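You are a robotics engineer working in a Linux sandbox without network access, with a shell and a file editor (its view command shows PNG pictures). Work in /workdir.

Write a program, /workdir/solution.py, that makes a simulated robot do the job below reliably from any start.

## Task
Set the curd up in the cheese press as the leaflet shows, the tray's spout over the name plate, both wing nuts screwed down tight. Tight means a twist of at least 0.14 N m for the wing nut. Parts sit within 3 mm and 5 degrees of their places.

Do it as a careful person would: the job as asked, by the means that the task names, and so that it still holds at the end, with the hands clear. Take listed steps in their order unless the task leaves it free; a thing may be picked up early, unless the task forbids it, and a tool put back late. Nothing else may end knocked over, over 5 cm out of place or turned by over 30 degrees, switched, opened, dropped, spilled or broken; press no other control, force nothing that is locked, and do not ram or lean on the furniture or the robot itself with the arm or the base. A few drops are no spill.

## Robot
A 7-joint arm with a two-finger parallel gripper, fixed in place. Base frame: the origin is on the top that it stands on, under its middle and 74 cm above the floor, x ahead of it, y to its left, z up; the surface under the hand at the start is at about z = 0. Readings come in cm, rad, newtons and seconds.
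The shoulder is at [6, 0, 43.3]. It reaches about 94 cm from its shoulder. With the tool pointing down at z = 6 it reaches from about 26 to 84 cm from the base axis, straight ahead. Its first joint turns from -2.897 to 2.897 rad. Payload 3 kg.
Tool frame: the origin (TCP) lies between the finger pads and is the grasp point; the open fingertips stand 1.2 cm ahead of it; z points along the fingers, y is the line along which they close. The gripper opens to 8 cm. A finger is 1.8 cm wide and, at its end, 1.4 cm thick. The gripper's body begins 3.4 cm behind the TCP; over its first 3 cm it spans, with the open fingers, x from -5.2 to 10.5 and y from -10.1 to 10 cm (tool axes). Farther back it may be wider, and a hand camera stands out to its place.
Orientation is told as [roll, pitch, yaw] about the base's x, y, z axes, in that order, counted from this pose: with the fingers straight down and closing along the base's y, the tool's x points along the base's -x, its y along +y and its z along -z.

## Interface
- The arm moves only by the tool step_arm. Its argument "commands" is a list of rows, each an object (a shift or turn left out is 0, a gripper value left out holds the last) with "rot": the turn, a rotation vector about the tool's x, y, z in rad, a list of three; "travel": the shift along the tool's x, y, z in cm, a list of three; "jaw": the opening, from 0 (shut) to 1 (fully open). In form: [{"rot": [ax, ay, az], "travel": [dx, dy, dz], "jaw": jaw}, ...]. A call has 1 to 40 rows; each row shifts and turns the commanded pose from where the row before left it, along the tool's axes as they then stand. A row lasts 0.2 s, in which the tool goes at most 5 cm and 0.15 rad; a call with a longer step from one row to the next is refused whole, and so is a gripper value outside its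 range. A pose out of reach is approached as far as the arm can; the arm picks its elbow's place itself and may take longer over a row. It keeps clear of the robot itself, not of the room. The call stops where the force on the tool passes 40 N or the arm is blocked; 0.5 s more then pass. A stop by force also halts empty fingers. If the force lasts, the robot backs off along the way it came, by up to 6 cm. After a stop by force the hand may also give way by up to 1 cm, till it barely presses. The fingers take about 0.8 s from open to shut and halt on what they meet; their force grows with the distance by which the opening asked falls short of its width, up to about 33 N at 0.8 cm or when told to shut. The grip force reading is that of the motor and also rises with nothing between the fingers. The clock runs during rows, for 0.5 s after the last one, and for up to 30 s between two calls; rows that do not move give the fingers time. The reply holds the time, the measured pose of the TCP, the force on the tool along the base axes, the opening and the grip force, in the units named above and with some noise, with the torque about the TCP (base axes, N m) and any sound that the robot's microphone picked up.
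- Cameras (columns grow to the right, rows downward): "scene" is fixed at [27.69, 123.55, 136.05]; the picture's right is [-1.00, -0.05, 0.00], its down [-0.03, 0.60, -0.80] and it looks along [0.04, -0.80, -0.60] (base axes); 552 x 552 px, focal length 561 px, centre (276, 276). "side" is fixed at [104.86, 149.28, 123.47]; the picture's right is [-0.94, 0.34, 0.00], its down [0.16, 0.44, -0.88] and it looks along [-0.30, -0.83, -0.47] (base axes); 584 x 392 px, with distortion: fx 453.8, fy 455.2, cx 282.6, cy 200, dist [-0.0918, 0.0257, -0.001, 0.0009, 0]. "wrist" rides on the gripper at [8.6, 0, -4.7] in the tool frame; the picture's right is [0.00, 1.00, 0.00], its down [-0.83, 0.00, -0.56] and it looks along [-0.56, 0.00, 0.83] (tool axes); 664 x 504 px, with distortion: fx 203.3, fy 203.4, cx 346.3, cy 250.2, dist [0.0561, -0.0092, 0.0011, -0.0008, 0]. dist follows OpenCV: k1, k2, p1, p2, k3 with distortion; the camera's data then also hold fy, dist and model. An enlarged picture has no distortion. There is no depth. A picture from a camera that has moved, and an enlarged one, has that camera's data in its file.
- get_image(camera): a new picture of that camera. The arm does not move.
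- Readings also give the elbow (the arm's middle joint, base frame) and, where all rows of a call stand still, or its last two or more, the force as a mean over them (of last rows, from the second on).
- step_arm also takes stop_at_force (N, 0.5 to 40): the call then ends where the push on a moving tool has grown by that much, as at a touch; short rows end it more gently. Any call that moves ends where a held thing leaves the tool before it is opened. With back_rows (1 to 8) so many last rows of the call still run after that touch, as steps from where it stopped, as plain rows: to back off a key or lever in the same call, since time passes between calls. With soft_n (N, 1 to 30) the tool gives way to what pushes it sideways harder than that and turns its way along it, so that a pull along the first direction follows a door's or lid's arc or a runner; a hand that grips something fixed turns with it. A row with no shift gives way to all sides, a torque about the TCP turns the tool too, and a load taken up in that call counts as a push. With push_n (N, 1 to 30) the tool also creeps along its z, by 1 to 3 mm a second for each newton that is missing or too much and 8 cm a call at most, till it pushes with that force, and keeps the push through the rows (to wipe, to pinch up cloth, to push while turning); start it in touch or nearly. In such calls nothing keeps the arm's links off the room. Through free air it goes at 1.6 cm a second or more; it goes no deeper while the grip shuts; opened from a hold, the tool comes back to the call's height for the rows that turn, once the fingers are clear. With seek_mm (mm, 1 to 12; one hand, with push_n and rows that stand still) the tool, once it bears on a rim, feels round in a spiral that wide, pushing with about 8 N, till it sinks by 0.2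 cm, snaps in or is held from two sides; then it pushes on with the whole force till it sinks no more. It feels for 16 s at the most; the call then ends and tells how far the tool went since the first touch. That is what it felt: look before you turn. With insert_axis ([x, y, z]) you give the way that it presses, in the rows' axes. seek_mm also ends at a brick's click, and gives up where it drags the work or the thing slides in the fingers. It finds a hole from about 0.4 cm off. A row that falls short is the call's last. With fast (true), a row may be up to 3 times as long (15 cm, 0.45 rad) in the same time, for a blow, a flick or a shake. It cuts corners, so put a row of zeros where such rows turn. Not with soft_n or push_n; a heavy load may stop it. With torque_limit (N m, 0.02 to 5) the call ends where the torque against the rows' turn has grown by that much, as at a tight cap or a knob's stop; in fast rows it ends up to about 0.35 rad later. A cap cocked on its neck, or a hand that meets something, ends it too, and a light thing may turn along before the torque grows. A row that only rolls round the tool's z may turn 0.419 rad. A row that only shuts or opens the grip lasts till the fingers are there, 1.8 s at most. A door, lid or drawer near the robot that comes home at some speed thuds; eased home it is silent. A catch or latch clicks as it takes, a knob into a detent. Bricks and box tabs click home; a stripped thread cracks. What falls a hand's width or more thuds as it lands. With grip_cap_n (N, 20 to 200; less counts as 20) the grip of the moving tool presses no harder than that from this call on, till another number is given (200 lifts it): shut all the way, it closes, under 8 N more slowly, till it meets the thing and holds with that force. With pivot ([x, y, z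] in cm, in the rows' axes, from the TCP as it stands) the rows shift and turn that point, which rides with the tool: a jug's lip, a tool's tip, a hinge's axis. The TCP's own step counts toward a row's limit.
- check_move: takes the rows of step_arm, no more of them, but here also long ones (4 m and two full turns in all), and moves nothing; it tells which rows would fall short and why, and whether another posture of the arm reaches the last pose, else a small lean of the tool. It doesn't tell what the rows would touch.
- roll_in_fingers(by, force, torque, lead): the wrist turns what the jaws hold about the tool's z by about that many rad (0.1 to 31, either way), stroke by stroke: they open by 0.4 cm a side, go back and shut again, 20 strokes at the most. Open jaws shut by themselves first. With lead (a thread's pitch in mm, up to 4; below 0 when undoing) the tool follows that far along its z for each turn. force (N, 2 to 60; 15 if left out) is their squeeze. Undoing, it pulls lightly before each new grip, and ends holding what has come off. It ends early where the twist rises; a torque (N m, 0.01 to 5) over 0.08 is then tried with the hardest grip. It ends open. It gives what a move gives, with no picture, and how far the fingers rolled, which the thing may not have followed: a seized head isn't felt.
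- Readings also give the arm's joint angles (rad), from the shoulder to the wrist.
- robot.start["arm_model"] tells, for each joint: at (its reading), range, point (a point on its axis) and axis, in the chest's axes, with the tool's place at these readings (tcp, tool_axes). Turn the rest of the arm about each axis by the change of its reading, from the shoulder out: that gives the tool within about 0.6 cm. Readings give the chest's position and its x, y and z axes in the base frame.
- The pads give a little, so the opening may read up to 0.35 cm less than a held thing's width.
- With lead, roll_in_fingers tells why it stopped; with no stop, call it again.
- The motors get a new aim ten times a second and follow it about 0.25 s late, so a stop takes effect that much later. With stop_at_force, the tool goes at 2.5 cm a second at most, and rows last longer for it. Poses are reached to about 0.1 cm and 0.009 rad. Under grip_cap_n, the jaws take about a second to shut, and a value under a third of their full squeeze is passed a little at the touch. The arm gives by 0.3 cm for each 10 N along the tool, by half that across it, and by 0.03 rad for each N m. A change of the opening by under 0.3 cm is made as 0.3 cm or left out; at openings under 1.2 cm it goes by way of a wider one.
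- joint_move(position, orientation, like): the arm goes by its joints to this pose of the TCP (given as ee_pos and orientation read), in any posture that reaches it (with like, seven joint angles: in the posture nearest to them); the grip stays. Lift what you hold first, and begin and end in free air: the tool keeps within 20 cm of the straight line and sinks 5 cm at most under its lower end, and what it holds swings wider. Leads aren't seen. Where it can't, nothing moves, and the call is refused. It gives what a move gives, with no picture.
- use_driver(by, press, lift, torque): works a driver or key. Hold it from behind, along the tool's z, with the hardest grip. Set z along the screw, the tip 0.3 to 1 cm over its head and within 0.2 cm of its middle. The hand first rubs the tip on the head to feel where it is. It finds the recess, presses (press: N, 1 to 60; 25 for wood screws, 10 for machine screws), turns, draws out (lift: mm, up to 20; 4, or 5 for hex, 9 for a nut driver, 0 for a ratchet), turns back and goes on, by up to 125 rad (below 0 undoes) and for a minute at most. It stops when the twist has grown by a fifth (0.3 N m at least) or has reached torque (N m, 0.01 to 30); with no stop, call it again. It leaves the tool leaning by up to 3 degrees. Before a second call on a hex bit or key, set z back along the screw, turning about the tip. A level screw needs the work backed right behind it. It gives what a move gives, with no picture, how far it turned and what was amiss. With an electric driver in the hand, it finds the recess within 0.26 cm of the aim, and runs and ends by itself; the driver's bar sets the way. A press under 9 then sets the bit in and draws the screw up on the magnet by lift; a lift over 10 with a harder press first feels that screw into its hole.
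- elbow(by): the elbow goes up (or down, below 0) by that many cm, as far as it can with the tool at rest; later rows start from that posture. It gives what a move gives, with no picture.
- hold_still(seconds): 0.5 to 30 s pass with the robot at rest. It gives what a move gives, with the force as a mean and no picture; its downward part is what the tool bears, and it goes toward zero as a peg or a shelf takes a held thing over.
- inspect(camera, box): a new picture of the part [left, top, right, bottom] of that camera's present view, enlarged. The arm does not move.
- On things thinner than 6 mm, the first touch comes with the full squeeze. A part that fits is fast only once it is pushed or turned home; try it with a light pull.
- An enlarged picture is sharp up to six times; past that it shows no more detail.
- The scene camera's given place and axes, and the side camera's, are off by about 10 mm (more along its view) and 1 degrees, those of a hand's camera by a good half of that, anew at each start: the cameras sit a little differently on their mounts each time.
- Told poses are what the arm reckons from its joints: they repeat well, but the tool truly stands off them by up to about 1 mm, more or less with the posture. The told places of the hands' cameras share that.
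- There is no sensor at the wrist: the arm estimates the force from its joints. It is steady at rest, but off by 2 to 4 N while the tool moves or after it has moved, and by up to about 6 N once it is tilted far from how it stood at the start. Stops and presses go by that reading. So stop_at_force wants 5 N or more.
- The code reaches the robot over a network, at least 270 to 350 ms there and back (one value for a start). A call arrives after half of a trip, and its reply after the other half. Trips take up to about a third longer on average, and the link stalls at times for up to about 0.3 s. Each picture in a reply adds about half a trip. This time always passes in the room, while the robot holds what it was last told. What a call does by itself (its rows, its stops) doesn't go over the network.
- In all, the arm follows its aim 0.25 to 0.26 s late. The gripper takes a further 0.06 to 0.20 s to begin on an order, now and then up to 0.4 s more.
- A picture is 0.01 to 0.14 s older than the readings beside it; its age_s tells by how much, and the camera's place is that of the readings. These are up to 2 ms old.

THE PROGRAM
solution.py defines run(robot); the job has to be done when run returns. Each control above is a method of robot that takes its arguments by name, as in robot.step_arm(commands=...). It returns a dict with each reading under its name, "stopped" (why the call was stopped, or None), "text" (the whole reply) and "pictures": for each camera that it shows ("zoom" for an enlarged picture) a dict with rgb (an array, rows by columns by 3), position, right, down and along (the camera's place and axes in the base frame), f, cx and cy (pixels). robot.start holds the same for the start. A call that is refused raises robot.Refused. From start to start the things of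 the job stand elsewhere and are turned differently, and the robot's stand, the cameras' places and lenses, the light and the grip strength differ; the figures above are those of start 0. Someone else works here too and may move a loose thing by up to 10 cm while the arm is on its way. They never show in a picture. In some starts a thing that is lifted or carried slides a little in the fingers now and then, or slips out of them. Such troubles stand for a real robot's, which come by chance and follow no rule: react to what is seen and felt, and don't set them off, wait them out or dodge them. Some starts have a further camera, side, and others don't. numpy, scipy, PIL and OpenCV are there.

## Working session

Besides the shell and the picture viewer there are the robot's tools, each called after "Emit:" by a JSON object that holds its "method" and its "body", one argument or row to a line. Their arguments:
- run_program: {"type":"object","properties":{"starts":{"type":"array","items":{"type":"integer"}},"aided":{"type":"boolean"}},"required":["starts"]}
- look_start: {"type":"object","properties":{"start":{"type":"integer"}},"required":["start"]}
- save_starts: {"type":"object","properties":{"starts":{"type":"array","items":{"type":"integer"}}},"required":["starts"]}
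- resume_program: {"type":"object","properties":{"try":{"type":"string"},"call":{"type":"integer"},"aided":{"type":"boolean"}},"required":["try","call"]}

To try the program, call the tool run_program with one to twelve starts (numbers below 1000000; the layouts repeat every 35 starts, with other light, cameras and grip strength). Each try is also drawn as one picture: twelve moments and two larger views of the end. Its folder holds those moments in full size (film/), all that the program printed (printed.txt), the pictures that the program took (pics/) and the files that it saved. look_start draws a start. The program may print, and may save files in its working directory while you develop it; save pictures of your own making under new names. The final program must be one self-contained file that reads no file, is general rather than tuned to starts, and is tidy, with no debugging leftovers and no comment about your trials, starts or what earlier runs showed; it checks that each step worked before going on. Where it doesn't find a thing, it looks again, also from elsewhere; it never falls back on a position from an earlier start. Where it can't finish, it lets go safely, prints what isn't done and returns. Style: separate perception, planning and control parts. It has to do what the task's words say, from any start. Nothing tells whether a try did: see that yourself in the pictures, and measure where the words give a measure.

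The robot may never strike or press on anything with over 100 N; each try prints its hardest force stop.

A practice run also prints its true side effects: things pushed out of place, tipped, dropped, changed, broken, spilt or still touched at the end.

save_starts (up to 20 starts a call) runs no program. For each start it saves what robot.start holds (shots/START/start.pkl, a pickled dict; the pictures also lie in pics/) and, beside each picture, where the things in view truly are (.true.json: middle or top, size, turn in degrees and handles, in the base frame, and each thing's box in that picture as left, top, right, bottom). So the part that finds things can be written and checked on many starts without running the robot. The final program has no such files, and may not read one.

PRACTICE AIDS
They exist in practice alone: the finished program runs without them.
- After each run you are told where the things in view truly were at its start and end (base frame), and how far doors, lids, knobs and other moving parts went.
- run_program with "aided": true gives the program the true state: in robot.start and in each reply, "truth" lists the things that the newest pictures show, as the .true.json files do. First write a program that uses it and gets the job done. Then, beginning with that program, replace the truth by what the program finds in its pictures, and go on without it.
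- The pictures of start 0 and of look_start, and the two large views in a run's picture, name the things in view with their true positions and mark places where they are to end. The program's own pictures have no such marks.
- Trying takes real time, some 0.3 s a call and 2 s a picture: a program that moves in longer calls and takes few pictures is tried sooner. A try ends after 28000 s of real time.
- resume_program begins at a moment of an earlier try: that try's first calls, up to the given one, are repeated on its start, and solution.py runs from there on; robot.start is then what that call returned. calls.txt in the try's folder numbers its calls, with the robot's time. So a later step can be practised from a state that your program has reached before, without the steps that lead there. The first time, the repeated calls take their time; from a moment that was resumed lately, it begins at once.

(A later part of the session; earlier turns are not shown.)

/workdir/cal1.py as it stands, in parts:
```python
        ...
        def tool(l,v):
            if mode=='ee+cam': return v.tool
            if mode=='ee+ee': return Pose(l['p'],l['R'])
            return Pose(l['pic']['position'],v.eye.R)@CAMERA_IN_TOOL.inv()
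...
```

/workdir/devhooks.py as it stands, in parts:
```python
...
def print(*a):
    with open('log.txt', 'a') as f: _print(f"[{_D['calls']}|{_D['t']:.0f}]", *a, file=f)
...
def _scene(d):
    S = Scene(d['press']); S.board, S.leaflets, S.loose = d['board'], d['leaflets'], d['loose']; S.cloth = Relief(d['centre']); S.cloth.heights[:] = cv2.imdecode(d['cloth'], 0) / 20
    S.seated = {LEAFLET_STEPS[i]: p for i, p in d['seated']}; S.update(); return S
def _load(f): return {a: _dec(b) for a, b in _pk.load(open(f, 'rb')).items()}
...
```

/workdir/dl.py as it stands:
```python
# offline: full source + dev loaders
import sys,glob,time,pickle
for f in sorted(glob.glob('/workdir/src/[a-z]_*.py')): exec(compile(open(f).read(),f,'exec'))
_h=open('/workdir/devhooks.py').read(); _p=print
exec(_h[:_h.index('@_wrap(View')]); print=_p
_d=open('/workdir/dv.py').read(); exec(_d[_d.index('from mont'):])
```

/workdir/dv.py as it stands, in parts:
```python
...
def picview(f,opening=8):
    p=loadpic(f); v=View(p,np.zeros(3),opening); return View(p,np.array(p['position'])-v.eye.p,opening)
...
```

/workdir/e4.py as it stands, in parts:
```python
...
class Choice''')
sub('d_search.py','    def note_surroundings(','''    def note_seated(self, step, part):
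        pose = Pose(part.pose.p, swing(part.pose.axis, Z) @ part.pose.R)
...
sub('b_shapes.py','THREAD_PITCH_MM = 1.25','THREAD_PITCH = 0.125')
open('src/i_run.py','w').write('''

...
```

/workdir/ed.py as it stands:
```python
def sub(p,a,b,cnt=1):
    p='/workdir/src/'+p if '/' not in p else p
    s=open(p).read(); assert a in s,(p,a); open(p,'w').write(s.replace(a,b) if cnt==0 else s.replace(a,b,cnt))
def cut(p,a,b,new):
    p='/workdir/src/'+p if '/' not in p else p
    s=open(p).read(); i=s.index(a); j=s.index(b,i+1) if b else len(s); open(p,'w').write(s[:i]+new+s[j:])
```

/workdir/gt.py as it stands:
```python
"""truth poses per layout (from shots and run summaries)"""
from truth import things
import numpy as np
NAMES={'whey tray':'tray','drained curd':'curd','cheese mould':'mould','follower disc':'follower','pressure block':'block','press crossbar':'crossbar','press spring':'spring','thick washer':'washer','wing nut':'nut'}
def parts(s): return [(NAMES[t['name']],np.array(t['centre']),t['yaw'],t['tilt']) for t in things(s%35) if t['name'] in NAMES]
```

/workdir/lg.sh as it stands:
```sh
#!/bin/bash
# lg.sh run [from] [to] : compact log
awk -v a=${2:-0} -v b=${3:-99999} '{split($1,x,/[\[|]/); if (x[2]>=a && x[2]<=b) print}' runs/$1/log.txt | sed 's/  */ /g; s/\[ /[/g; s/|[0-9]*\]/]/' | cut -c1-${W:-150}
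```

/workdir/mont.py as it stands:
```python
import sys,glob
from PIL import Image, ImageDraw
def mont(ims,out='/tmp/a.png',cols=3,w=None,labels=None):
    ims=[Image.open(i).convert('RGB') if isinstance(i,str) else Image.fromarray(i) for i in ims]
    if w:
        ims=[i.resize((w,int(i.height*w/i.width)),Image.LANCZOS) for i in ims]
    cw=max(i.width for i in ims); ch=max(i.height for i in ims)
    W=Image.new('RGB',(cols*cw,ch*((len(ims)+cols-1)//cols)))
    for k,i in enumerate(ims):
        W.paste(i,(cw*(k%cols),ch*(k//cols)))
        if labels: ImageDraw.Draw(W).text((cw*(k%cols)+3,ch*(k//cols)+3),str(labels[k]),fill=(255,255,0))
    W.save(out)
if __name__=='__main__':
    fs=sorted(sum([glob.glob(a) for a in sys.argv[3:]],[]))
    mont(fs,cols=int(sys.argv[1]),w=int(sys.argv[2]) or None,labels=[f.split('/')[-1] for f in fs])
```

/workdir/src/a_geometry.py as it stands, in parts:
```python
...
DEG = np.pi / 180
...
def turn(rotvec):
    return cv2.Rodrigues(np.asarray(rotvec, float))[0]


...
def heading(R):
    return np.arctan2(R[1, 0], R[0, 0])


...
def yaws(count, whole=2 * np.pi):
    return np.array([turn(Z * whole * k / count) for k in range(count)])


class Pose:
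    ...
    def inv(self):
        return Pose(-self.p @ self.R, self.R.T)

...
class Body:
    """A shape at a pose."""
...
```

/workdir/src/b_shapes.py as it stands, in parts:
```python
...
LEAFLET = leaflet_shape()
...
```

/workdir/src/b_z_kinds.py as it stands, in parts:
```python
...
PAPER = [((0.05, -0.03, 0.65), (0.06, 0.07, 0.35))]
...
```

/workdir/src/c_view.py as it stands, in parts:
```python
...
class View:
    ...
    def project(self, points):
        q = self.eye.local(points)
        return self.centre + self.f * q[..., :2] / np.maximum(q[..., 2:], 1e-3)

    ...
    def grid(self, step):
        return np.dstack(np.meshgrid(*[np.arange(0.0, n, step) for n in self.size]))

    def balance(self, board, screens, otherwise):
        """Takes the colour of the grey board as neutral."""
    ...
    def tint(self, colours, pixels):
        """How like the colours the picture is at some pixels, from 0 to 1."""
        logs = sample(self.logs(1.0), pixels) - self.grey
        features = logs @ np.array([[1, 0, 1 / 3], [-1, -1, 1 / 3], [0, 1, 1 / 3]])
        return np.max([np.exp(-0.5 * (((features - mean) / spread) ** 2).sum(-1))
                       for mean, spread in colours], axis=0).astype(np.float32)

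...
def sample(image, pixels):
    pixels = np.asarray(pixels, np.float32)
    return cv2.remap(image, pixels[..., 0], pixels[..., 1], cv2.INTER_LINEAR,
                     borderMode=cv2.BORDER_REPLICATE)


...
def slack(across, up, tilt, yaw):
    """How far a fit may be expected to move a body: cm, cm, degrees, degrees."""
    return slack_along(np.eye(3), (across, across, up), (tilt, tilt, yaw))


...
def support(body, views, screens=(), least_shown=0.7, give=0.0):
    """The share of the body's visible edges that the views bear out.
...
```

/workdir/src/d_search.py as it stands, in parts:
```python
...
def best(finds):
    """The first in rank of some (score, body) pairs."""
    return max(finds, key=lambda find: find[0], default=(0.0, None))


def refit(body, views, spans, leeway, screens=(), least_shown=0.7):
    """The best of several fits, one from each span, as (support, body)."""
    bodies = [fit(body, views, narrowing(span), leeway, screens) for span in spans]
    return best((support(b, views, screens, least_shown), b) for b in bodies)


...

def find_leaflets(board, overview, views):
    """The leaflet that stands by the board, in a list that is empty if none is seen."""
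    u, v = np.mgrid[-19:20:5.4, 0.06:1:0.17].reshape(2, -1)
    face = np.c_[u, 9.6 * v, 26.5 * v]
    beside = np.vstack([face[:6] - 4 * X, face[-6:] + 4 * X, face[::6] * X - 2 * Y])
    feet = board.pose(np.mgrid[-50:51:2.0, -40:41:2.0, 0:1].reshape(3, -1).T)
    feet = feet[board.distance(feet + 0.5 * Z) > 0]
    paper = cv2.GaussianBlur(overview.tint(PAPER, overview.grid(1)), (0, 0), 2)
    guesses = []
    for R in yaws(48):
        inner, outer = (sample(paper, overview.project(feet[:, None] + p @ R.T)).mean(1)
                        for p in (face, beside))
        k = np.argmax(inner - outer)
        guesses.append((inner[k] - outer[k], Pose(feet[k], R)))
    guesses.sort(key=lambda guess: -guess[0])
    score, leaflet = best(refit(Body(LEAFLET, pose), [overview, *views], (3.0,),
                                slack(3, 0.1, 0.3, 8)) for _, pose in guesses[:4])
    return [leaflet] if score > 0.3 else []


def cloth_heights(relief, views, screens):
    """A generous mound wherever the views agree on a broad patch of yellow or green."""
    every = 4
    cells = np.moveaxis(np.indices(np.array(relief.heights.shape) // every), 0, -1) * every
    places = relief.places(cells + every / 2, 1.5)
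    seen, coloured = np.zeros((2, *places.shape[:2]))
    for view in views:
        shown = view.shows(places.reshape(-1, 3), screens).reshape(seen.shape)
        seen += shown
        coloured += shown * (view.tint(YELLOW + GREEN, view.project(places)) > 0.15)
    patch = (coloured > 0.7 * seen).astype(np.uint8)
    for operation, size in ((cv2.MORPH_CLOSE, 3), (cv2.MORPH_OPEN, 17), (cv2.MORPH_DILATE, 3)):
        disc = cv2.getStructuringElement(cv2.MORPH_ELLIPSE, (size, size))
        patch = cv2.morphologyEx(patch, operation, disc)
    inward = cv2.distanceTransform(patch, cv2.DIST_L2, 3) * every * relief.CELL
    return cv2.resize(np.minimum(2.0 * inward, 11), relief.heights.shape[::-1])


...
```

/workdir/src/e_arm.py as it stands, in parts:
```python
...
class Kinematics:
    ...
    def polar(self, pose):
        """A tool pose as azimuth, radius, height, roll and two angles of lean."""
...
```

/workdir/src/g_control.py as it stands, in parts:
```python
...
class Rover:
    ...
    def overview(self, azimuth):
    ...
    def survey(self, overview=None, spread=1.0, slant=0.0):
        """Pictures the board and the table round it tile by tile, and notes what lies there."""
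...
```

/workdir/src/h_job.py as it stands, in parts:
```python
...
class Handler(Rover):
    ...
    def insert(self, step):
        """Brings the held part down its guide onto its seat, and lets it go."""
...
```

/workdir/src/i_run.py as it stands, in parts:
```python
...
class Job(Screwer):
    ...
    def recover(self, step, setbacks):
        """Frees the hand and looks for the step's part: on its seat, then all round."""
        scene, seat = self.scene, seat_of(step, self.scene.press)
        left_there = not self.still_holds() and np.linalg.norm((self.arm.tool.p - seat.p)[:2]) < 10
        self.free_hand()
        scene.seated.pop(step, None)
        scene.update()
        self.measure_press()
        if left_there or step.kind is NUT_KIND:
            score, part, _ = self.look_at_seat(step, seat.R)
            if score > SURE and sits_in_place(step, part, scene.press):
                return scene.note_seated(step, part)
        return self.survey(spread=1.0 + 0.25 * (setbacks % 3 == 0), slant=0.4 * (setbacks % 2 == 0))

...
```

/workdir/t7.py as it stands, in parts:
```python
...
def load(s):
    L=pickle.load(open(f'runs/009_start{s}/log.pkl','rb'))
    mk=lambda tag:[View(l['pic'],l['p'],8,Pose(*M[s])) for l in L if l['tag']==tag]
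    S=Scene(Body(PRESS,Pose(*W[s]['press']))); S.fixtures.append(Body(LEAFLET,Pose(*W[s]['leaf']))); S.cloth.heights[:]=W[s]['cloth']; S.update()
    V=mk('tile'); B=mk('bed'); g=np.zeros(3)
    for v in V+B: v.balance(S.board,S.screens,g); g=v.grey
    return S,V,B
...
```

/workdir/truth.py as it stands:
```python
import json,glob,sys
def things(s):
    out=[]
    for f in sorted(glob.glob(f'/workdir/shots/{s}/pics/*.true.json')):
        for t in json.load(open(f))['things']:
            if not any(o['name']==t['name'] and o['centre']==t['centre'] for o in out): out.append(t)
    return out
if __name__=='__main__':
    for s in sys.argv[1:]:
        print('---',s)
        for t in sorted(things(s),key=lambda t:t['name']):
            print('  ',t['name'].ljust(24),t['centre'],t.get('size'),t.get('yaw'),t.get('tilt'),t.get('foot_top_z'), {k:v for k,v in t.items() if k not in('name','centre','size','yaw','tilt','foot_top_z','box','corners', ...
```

View /tmp/a.png

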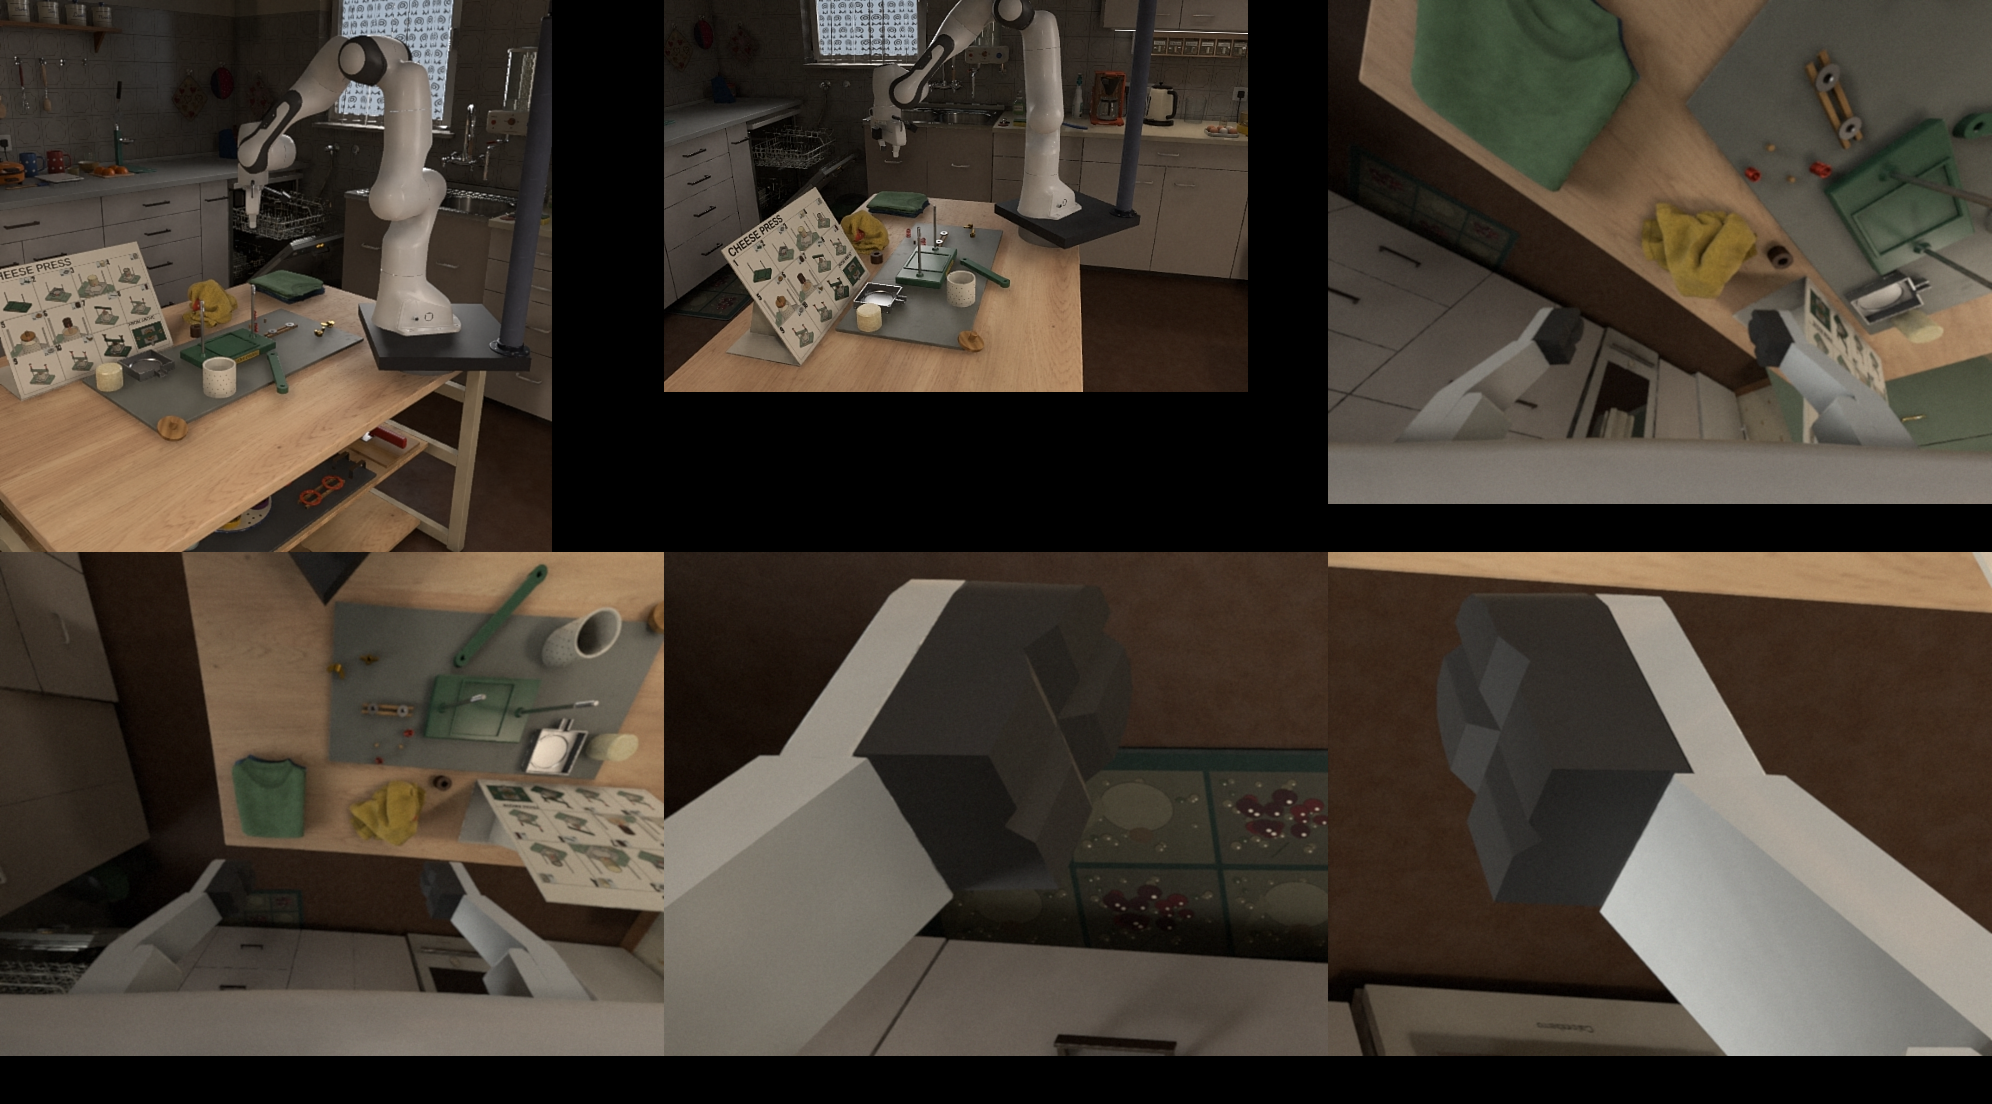

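```bash
cd /workdir; cat > /tmp/q.py <<'E'
import sys; sys.path.insert(0,'/workdir')
from truth import things
import numpy as np
for s in range(35):
    T={t['name']:t for t in things(s)}
    b=T.get('grey dairy board'); l=T.get('cheese press leaflet')
    if not l or not b: print(s,'none',bool(b),bool(l),end=' | '); continue
    a=np.radians(b['yaw']); R=np.array([[np.cos(a),-np.sin(a)],[np.sin(a),np.cos(a)]])
    print(s,((np.array(l['centre'])-b['centre'])[:2]@R).round(1),(l['yaw']-np.degrees(a)+180)%360-180,end=' | ')
E
python3 /tmp/q.py
```

```text
0 [-26.9  27.4] 0.0 | 1 none False False | 2 none True False | 3 none True False | 4 none True False | 5 [-21.4  28.9] -2.0 | 6 none True False | 7 none True False | 8 none True False | 9 none True False | 10 none False False | 11 none True False | 12 none True False | 13 none True False | 14 [-26.6  32.2] -1.0 | 15 [-22.9  29.1] -1.0 | 16 none True False | 17 none True False | 18 none True False | 19 none True False | 20 none False False | 21 none False False | 22 none False False | 23 [-16.3  28.2] 2.0 | 24 none True False | 25 none False False | 26 none True False | 27 none False False | 28 [-14.9  30.5] -1.0 | 29 none True False | 30 [-17.6  29.8] 1.0 | 31 none True False | 32 none True False | 33 none True False | 34 [-16.5  31.7] -3.0 | 
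```

```bash
cd /workdir; cat > /tmp/q.py <<'E'
exec(open('/workdir/dl.py').read())
W=pickle.load(open('/workdir/worlds.pkl','rb'))
for s,w in W.items():
    P=Pose(*w['press']); L=P.inv()@Pose(*w['leaf']); print(s,L.p.round(1),round(np.degrees(heading(L.R))))
for f in sorted(glob.glob('/workdir/runs/018_*/state_2?.pkl')):
    d=_load(f); L=d['press'].pose.inv()@d['leaflets'][0].pose; print(f[14:],L.p.round(1),round(np.degrees(heading(L.R))))
E
python3 /tmp/q.py
```

```text
1 [-16.8  17.8   0.4] -3
2 [-23.5  20.1  -0.1] 0
7 [-19.8  17.9   0.2] 4
9 [-22.3  18.3   0.2] 3
12 [-20.7  19.6   0.1] 4
13 [-23.3  20.7  -0.1] 1
15 [-22.7  17.8   0.1] -1
16 [-17.5  18.9   0.1] 4
17 [-24.5  18.9   0. ] 2
20 [-16.4  19.3  -0.1] 3
29 [-16.8  20.2   0.2] 1
32 [-17.   18.9   0.3] -6
018_start35/state_24.pkl [-20.3  33.4  -0. ] 130
018_start36/state_24.pkl [-16.8  17.8  -0. ] -3
018_start37/state_24.pkl [-23.3  20.1  -0.1] 0
018_start38/state_26.pkl [-17.5  17.6   0.1] 4
018_start40/state_24.pkl [-21.4  17.5  -0.1] -2
018_start41/state_24.pkl [-24.3  19.   -0.1] 5
018_start42/state_25.pkl [-20.2  17.8   0.2] 4
018_start44/state_24.pkl [-22.   18.1  -0.1] 3
```

```bash
cd /workdir; python3 - <<'E'
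from ed import *
cut('d_search.py','def find_leaflets(','def cloth_heights(','''def find_leaflets(board, overview, views):
    """The leaflet that faces the board from a long side, in a list; empty if none is seen."""
    u, v = np.mgrid[-19:20:5.4, 0.06:1:0.17].reshape(2, -1)
    face = np.c_[u, 9.6 * v, 26.5 * v]
    beside = np.vstack([face[:6] - 4 * X, face[-6:] + 4 * X, face[::6] * X - 2 * Y])
    feet = np.mgrid[-50:51:1.5, 14:36:1.5, 0:1].reshape(3, -1).T
    paper = cv2.GaussianBlur(overview.tint(PAPER, overview.grid(1)), (0, 0), 2)
    guesses = []
    for side, askew in itertools.product(yaws(2), range(-12, 13, 4)):
        places = board.pose(feet @ side.T)
        R = board.pose.R @ side @ turn(Z * askew * DEG)
        inner, outer = (sample(paper, overview.project(places[:, None] + p @ R.T)).mean(1)
                        for p in (face, beside))
        k = np.argmax(inner - outer)
        guesses.append((inner[k] - outer[k], Pose(places[k], R)))
    guesses.sort(key=lambda guess: -guess[0])
    score, leaflet = best(refit(Body(LEAFLET, pose), [overview, *views], (3.0,),
                                slack(3, 0.1, 0.3, 5)) for _, pose in guesses[:4])
    return [leaflet] if score > 0.3 else []


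''')
E
cat > t16.py <<'E'
exec(open('/workdir/dl.py').read())
import os
for r in sorted(glob.glob('/workdir/runs/01[0-9]_start*')+glob.glob('/workdir/runs/0[2-9]*_start*'))if len(sys.argv)<2 else sys.argv[1:]:
    fs=sorted(glob.glob(r+'/survey_*.pkl'),key=lambda f:int(f.split('_')[-1][:-4]))
    ov=[f for f in sorted(glob.glob(r+'/pics/*_wrist.png')) if '000_' not in f]
    if not fs or not ov or int(fs[0].split('_')[-1][:-4])>45: continue
    d=_load(fs[0]); o=picview(ov[0]); o.eye=o.tool@d['mount']; S=_scene(d); o.balance(S.board,S.screens,d['grey']); out=os.path.basename(r)
    for V in ([],d['views']):
        L=find_leaflets(S.board,o,V)
        if L: q=S.press.pose.inv()@L[0].pose; out+=f' | {q.p.round(1)} {np.degrees(heading(q.R)):.0f} {support(L[0],[o,*V]):.2f}'
        else: out+=' | none'
    print(out)
E
python3 t16.py
```

```text
Traceback (most recent call last):
  File "/workdir/t16.py", line 7, in <module>
    d=_load(fs[0]); o=picview(ov[0]); o.eye=o.tool@d['mount']; S=_scene(d); o.balance(S.board,S.screens,d['grey']); out=os.path.basename(r)
                      ~~~~~~~^^^^^^^
  File "<string>", line 19, in picview
  File "<string>", line 17, in loadpic
NameError: name 'json' is not defined. Did you forget to import 'json'?
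```

```bash
cd /workdir; sed -i 's/^import sys,glob,time,pickle$/import sys,glob,time,pickle,json,os/' dl.py; python3 t16.py
```

```text
010_start0 | [-26.   15.8   0. ] 0 0.43 | [-26.1  15.9   0. ] 0 0.54
010_start6 | [-24.1  18.3   0. ] 2 0.58 | [-24.2  19.5  -0. ] 4 0.40
011_start0 | [-26.   15.8   0. ] 0 0.43 | [-26.   15.9   0. ] 0 0.54
011_start2 | [-23.2  20.2  -0. ] 0 0.61 | [-23.2  19.8  -0. ] 1 0.52
011_start3 | [-17.6  17.1   0.1] 1 0.57 | [-17.8  17.4   0. ] 0 0.56
011_start5 | [-20.   17.1  -0. ] -2 0.51 | [-21.3  17.3   0.2] -2 0.56
011_start7 | [-19.9  18.   -0. ] 4 0.55 | [-20.2  17.8   0.1] 4 0.55
011_start9 | [-22.2  18.6  -0. ] 3 0.63 | [-22.1  18.2   0.1] 3 0.61
012_start0 | [-26.   15.8   0. ] 0 0.43 | [-26.1  15.9  -0. ] 0 0.53
012_start2 | [-23.2  20.2  -0. ] 0 0.61 | [-23.2  19.8  -0. ] 1 0.51
012_start5 | [-20.   17.1  -0. ] -2 0.51 | [-21.4  17.3   0.1] -2 0.57
012_start7 | [-19.9  18.   -0. ] 4 0.55 | [-20.2  17.8   0.1] 4 0.54
018_start35 | [-24.9  16.8   0.1] 4 0.33 | [-26.   16.4   0.1] 3 0.32
018_start36 | [-16.9  18.1  -0. ] -3 0.62 | [-16.9  17.8  -0. ] -3 0.57
018_start37 | [-23.4  20.   -0. ] 0 0.60 | [-23.3  20.1  -0. ] -0 0.64
018_start38 | [-17.7  18.4   0. ] 1 0.54 | [-17.7  18.2   0.2] 1 0.52
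018_start40 | [-20.6  17.2  -0. ] -2 0.51 | [-21.4  17.5  -0. ] -2 0.51
018_start41 | [-24.1  19.   -0. ] 5 0.62 | [-24.4  18.9  -0.1] 5 0.68
018_start42 | [-20.   17.9  -0. ] 4 0.65 | [-20.2  17.7   0.2] 4 0.78
018_start44 | [-22.1  18.5   0.1] 4 0.62 | [-22.1  18.2   0.2] 4 0.60
```

```bash
cd /workdir; python3 - <<'E'
from ed import *
sub('d_search.py','''    return [leaflet] if score > 0.3 else []''','''    return [leaflet] if max(score, guesses[0][0]) > 0.3 else []''')
sub('i_run.py','''        return self.survey(spread=1.0 + 0.25 * (setbacks % 3 == 0), slant=0.4 * (setbacks % 2 == 0))''',
'''        if setbacks % 3:
            return self.survey(slant=0.4 * (setbacks % 2 == 0))
        return self.survey(self.overview(self.kinematics.polar(scene.press.pose)[0]), spread=1.25)''')
E
grep -n "STEP wing" runs/018_start38/log.txt | head; W=170 ./lg.sh 018_start38 | awk '/STEP wing/{f=1} f' | head -70
```

```text
171:[513|1138] STEP wing nut -1  cpu 176
[513] STEP wing nut -1 cpu 176
[517] exam wing nut at [-15.11 -6.07 2.1 ] axis [-0.85 -0.53 0. ] [0.4, 0.88]
[517] plan seat=False 1.8+0.5 tilt 45>33 lean 12 grip [0.17 0.66 1.56] w 4.2 cpu 2
[530] hand 0.90 d [-0.06 -0.04 0.07] rot [-2.3 -0.4 1. ] w 3.95
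[531] STOP row 7: the held thing left the tool [16.88, 63.55, 6.51] [0.5, 0.1, -0.4]
[531] Setback with the wing nut: the hand was stopped on its way
[537] press [24.2 46.51 -0.06] -90.84 0.63
[541] seat check wing nut: 0.04 off [0.01 -0.01 -0.5 ] tilt 0.8 ok
[553] SURVEY ['win[25. -6.]', 'win[-18. -6.]']
[557] exam wing nut at [24.94 -6.38 2.08] axis [-0.98 -0.22 0.01] [0.76, 0.44]
[557] plan seat=False 2.1+0.1 tilt 25>25 lean 90 grip [0.29 1.04 1.72] w 3.5 cpu 1
[565] close False 3.4633432385154745 1.36 26.8
[567] Setback with the wing nut: the fingers did not close on the wing nut as they should
[573] press [24.25 46.36 -0.04] -90.49 0.56
[577] seat check wing nut: 0.05 off [0.13 -0.06 -0.64] tilt 1.4 ok
[589] SURVEY ['win[25. -7.]', 'win[-18. -7.]']
[593] exam wing nut at [24.42 -7.16 2.08] axis [-0.44 -0.9 0.01] [0.85, 0.67]
[593] plan seat=False 2.7+0.4 tilt 25>25 lean 90 grip [-0.13 0.81 1.04] w 3.1 cpu 1
[597] Setback with the wing nut: the wing nut has gone from under the hand
[603] press [24.27 46.39 -0.08] -90.8 0.52
[607] seat check wing nut: 0.04 off [0.07 -0.09 -0.6 ] tilt 1.7 ok
[622] SURVEY ['win[24. -7.]', 'win[-18. -7.]']
[626] exam wing nut at [24.38 -7.05 2.05] axis [-0.44 -0.9 0. ] [0.85, 0.86]
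[626] plan seat=False 2.3+0.1 tilt 25>25 lean 90 grip [-0.14 1.18 0.69] w 1.5 cpu 1
[631] Setback with the wing nut: the arm fell short of a pose
[637] Setback with the wing nut: the arm fell short of a pose
[643] Setback with the wing nut: the arm fell short of a pose
[649] Setback with the wing nut: the arm fell short of a pose
[655] Setback with the wing nut: the arm fell short of a pose
[661] Setback with the wing nut: the arm fell short of a pose
[661] Stopped, as the wing nut gave too many setbacks. Not done: seat a wing nut, seat a wing nut, tighten a wing nut, tighten a wing nut.
[664] END cpu 237
```

```bash
cd /workdir/runs/018_start38; ls ov_05[1-9]* ov_06*; ls pics | awk -F_ '$1>=517 && $1<=600' | tr '\n' ' '; grep -n "^53[01]\b\|^ *53[01]" calls.txt | cut -c1-400
```

```text
ov_0513_7_seated.jpg
ov_0517_8_exam.jpg
ov_0530_9_hand.jpg
ov_0541_0_seated.jpg
ov_0557_1_exam.jpg
ov_0577_2_seated.jpg
ov_0593_3_exam.jpg
ov_0607_4_seated.jpg
ov_0626_5_exam.jpg
518_zoom.json 518_zoom.png 531_zoom.json 531_zoom.png 533_zoom.json 533_zoom.png 535_zoom.json 535_zoom.png 537_zoom.json 537_zoom.png 539_zoom.json 539_zoom.png 543_zoom.json 543_zoom.png 550_zoom.json 550_zoom.png 553_zoom.json 553_zoom.png 563_zoom.json 563_zoom.png 565_zoom.json 565_zoom.png 567_zoom.json 567_zoom.png 569_zoom.json 569_zoom.png 573_zoom.json 573_zoom.png 582_zoom.json 582_zoom.png 588_zoom.json 588_zoom.png 590_zoom.json 590_zoom.png 592_zoom.json 592_zoom.png 594_zoom.json 594_zoom.png 596_zoom.json 596_zoom.png 598_zoom.json 598_zoom.png 600_zoom.json 600_zoom.png 530:530 1171.9 s inspect
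531:531 1174.4 s step_arm
```

```bash
cd /workdir/runs/018_start38; python3 ../../mont.py 3 600 ov_0517_8_exam.jpg ov_0530_9_hand.jpg ov_0557_1_exam.jpg ov_0593_3_exam.jpg ov_0626_5_exam.jpg $(ls pics/*.png | tail -1)
```

```text
(no output)
```

View /tmp/a.png

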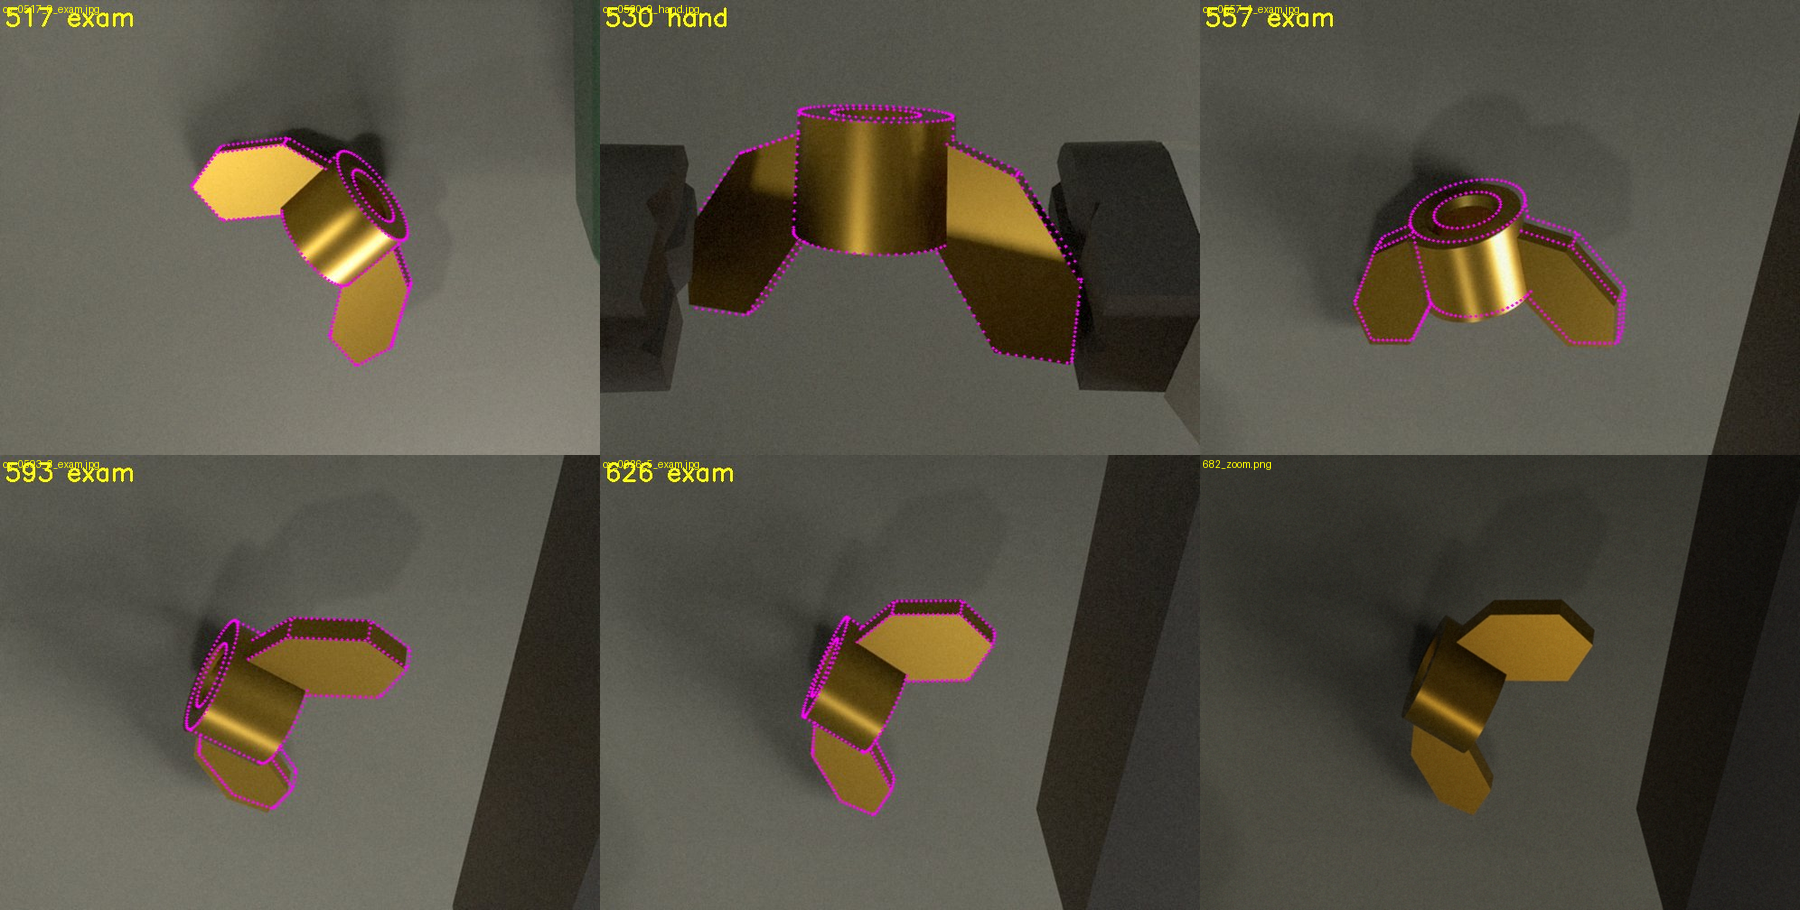

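```bash
cd /workdir; cat t10.py; cat summ.py | head -30; ls shots | wc -l
```

```text
# offline planning on the truth of all layouts
from dv import *
from truth import things
W=pickle.load(open('worlds.pkl','rb'))
K={s.kind.name:s.kind for s in LEAFLET_STEPS}
from gt import NAMES
def world(s,sign):
    T=things(s); bed=[t for t in T if t['name']=='cheese press bed']
    if not bed: return None
    B=Pose([*bed[0]['centre'][:2],0],turn(Z*bed[0]['yaw']*DEG)); S=Scene(Body(PRESS,B))
    w=W.get(s) or W[2]; P0=Pose(*w['press']); S.leaflets=[Body(LEAFLET,B@P0.inv()@Pose(*w['leaf']))]
    if s in W: S.cloth.heights[:]=w['cloth']
    S.update()
    for t in T:
        if t['name'] not in NAMES: continue
        kind=[k for n,k in K.items() if NAMES[t['name']] in n][0]; c=np.array(t['centre']); tl=t['tilt']*DEG; R=turn(Z*t['yaw']*DEG); l=B.local(c)
        out=B.R@unit([np.sign(l[0])*(abs(l[0])>31),np.sign(l[1]+2)*(abs(l[1]+2)>13),0])
        if kind is NUT_KIND:
            a=[R@turn(X*tl*g) for g in (sign,-sign)]
            R=a[0] if abs(t['tilt']-90)<8 or not tl else max(a,key=lambda r:(r[:,2]@out)*np.sign(t['tilt']-90))
        elif t['tilt']>60: R=R@turn(X*tl)
        elif kind is CROSSBAR_KIND: R=max([R@turn(X*tl*g) for g in SIDES],key=lambda r:r[:,2]@out)
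        elif tl: R=turn(np.cross(Z,out)*tl)@R
        p=Part(kind,Pose(c-R@kind.shape.middle,R)); p=laid_flat(p,S.ground) if t['tilt'] in(0,90) and laid_flat(p,S.ground) else p
        S.loose.append(p)
    if sum(p.kind is WASHER_KIND for p in S.loose)<2:
        S.loose=[p for p in S.loose if p.kind is not WASHER_KIND]+[Part(WASHER_KIND,B@Pose([x,1,2])) for x in(17,24)]
    return S
def apply(S,part,r):
    S.loose.remove(part)
    if r.to_seat: return None
    p=Part(part.kind,r.put.part)
    if angle(p.pose.axis,Z)<40*DEG: p=p.turned(swing(p.pose.axis,Z)); p=p.placed(p.pose.shifted(Z*(1.2-p.pose.p[2])))
    else: p=p.turned(swing(p.pose.axis,unit(p.pose.axis*(1,1,0)))); p=laid_flat(p,S.ground) or p
    S.loose.append(p); return p
if __name__=='__main__':
  for s in map(int,sys.argv[2:]):
    S=world(s,int(sys.argv[1]))
    if not S: continue
    pl=Planner(Kinematics(pickle.load(open(f'shots/{s}/start.pkl','rb'))),S); o=''; t00=time.time()
    for p in list(S.loose):
        av=pl.shut_in_later(p,[x for x in LEAFLET_STEPS if x.kind is p.kind][-1])
        if av:
            r=pl.relocation(p,avoid=av); o+=f' EARLY {p.kind.name} {r.cost:.1f}'
            if r.pick: o+=str(S.press.pose.local(apply(S,p,r).middle).round())
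    for step in LEAFLET_STEPS:
        ps=[p for p in S.loose if p.kind is step.kind]; e=''; 
        for rep in range(4):
            if not ps: break
            t0=time.time(); part=ps[0]; r=pl.transfer(part,step)
            if not r.pick: e+='!!FAIL'; S.loose.remove(part); break
            if r.cost>3.5 or time.time()-t0>4 or not r.to_seat: e+=f'({r.pick.cost:.1f}+{r.put.cost:.1f})'+(f'[{time.time()-t0:.0f}s]' if time.time()-t0>4 else '')+('P' if r.pick.grip not in part.kind.grips else '')
            p=apply(S,part,r)
            if not p: break
            ps=[p]; e+=f'>{angle(r.put.part.axis,Z)/DEG:.0f}'
        if e: o+=' '+step.kind.name[:3]+e
        S.seated[step]=Pose([step.side*POST_X,0,step.kind.seat]); S.update()
    print(s,o,f'{time.time()-t00:.0f}s',flush=True)
from truth import *
import numpy as np,pickle
for s in range(35):
    T=things(s)
    w=[t for t in T if t['name']=='cheese press bed']
    tr=[t for t in T if t['name']=='whey tray']
    d=pickle.load(open(f'shots/{s}/start.pkl','rb'))
    if w: c=np.array(w[0]['centre'][:2]); yaw=w[0]['yaw']
    else:
        yaw=tr[0]['yaw']; a=np.radians(yaw); R=np.array([[np.cos(a),-np.sin(a)],[np.sin(a),np.cos(a)]]); c=np.array(tr[0]['centre'][:2])-R@np.array([-20,6.8])
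    a=np.radians(yaw); R=np.array([[np.cos(a),-np.sin(a)],[np.sin(a),np.cos(a)]])
    L=lambda t:np.round(R.T@(np.array(t['centre'][:2])-c),0).astype(int).tolist()
    o=f"{s:2d} bed{np.round(c,1).tolist()}{yaw:.0f} rob{np.round(R.T@(-c)).astype(int).tolist()} "
    for n,k in [('whey tray','T'),('cheese mould','M'),('drained curd','C'),('follower disc','F'),('pressure block','B'),('press crossbar','X'),('press spring','S'),('wing nut','N')]:
        for t in T:
            if t['name']==n: o+=f"{k}{L(t)}".replace(' ','')+(f"t{t['tilt']}" if t['tilt'] else '')+(f"z{t['centre'][2]}" if k in'SN' else '')+' '
    print(o)
print()
for s in range(35):
    d=pickle.load(open(f'shots/{s}/start.pkl','rb'))
    w=d['pictures']['wrist']
    from scipy.spatial.transform import Rotation as Ro
    Rt=Ro.from_euler('xyz',d['orientation']).as_matrix()@np.diag([-1,1,-1])
    print(s,d['ee_pos'],d['orientation'],np.round(Rt.T@(w['position']-d['ee_pos']),1),np.round(Rt.T@w['along'],2),w['f'],len(d['pictures']),np.round(d['pictures']['scene']['position']), d['chest position'])
35
```

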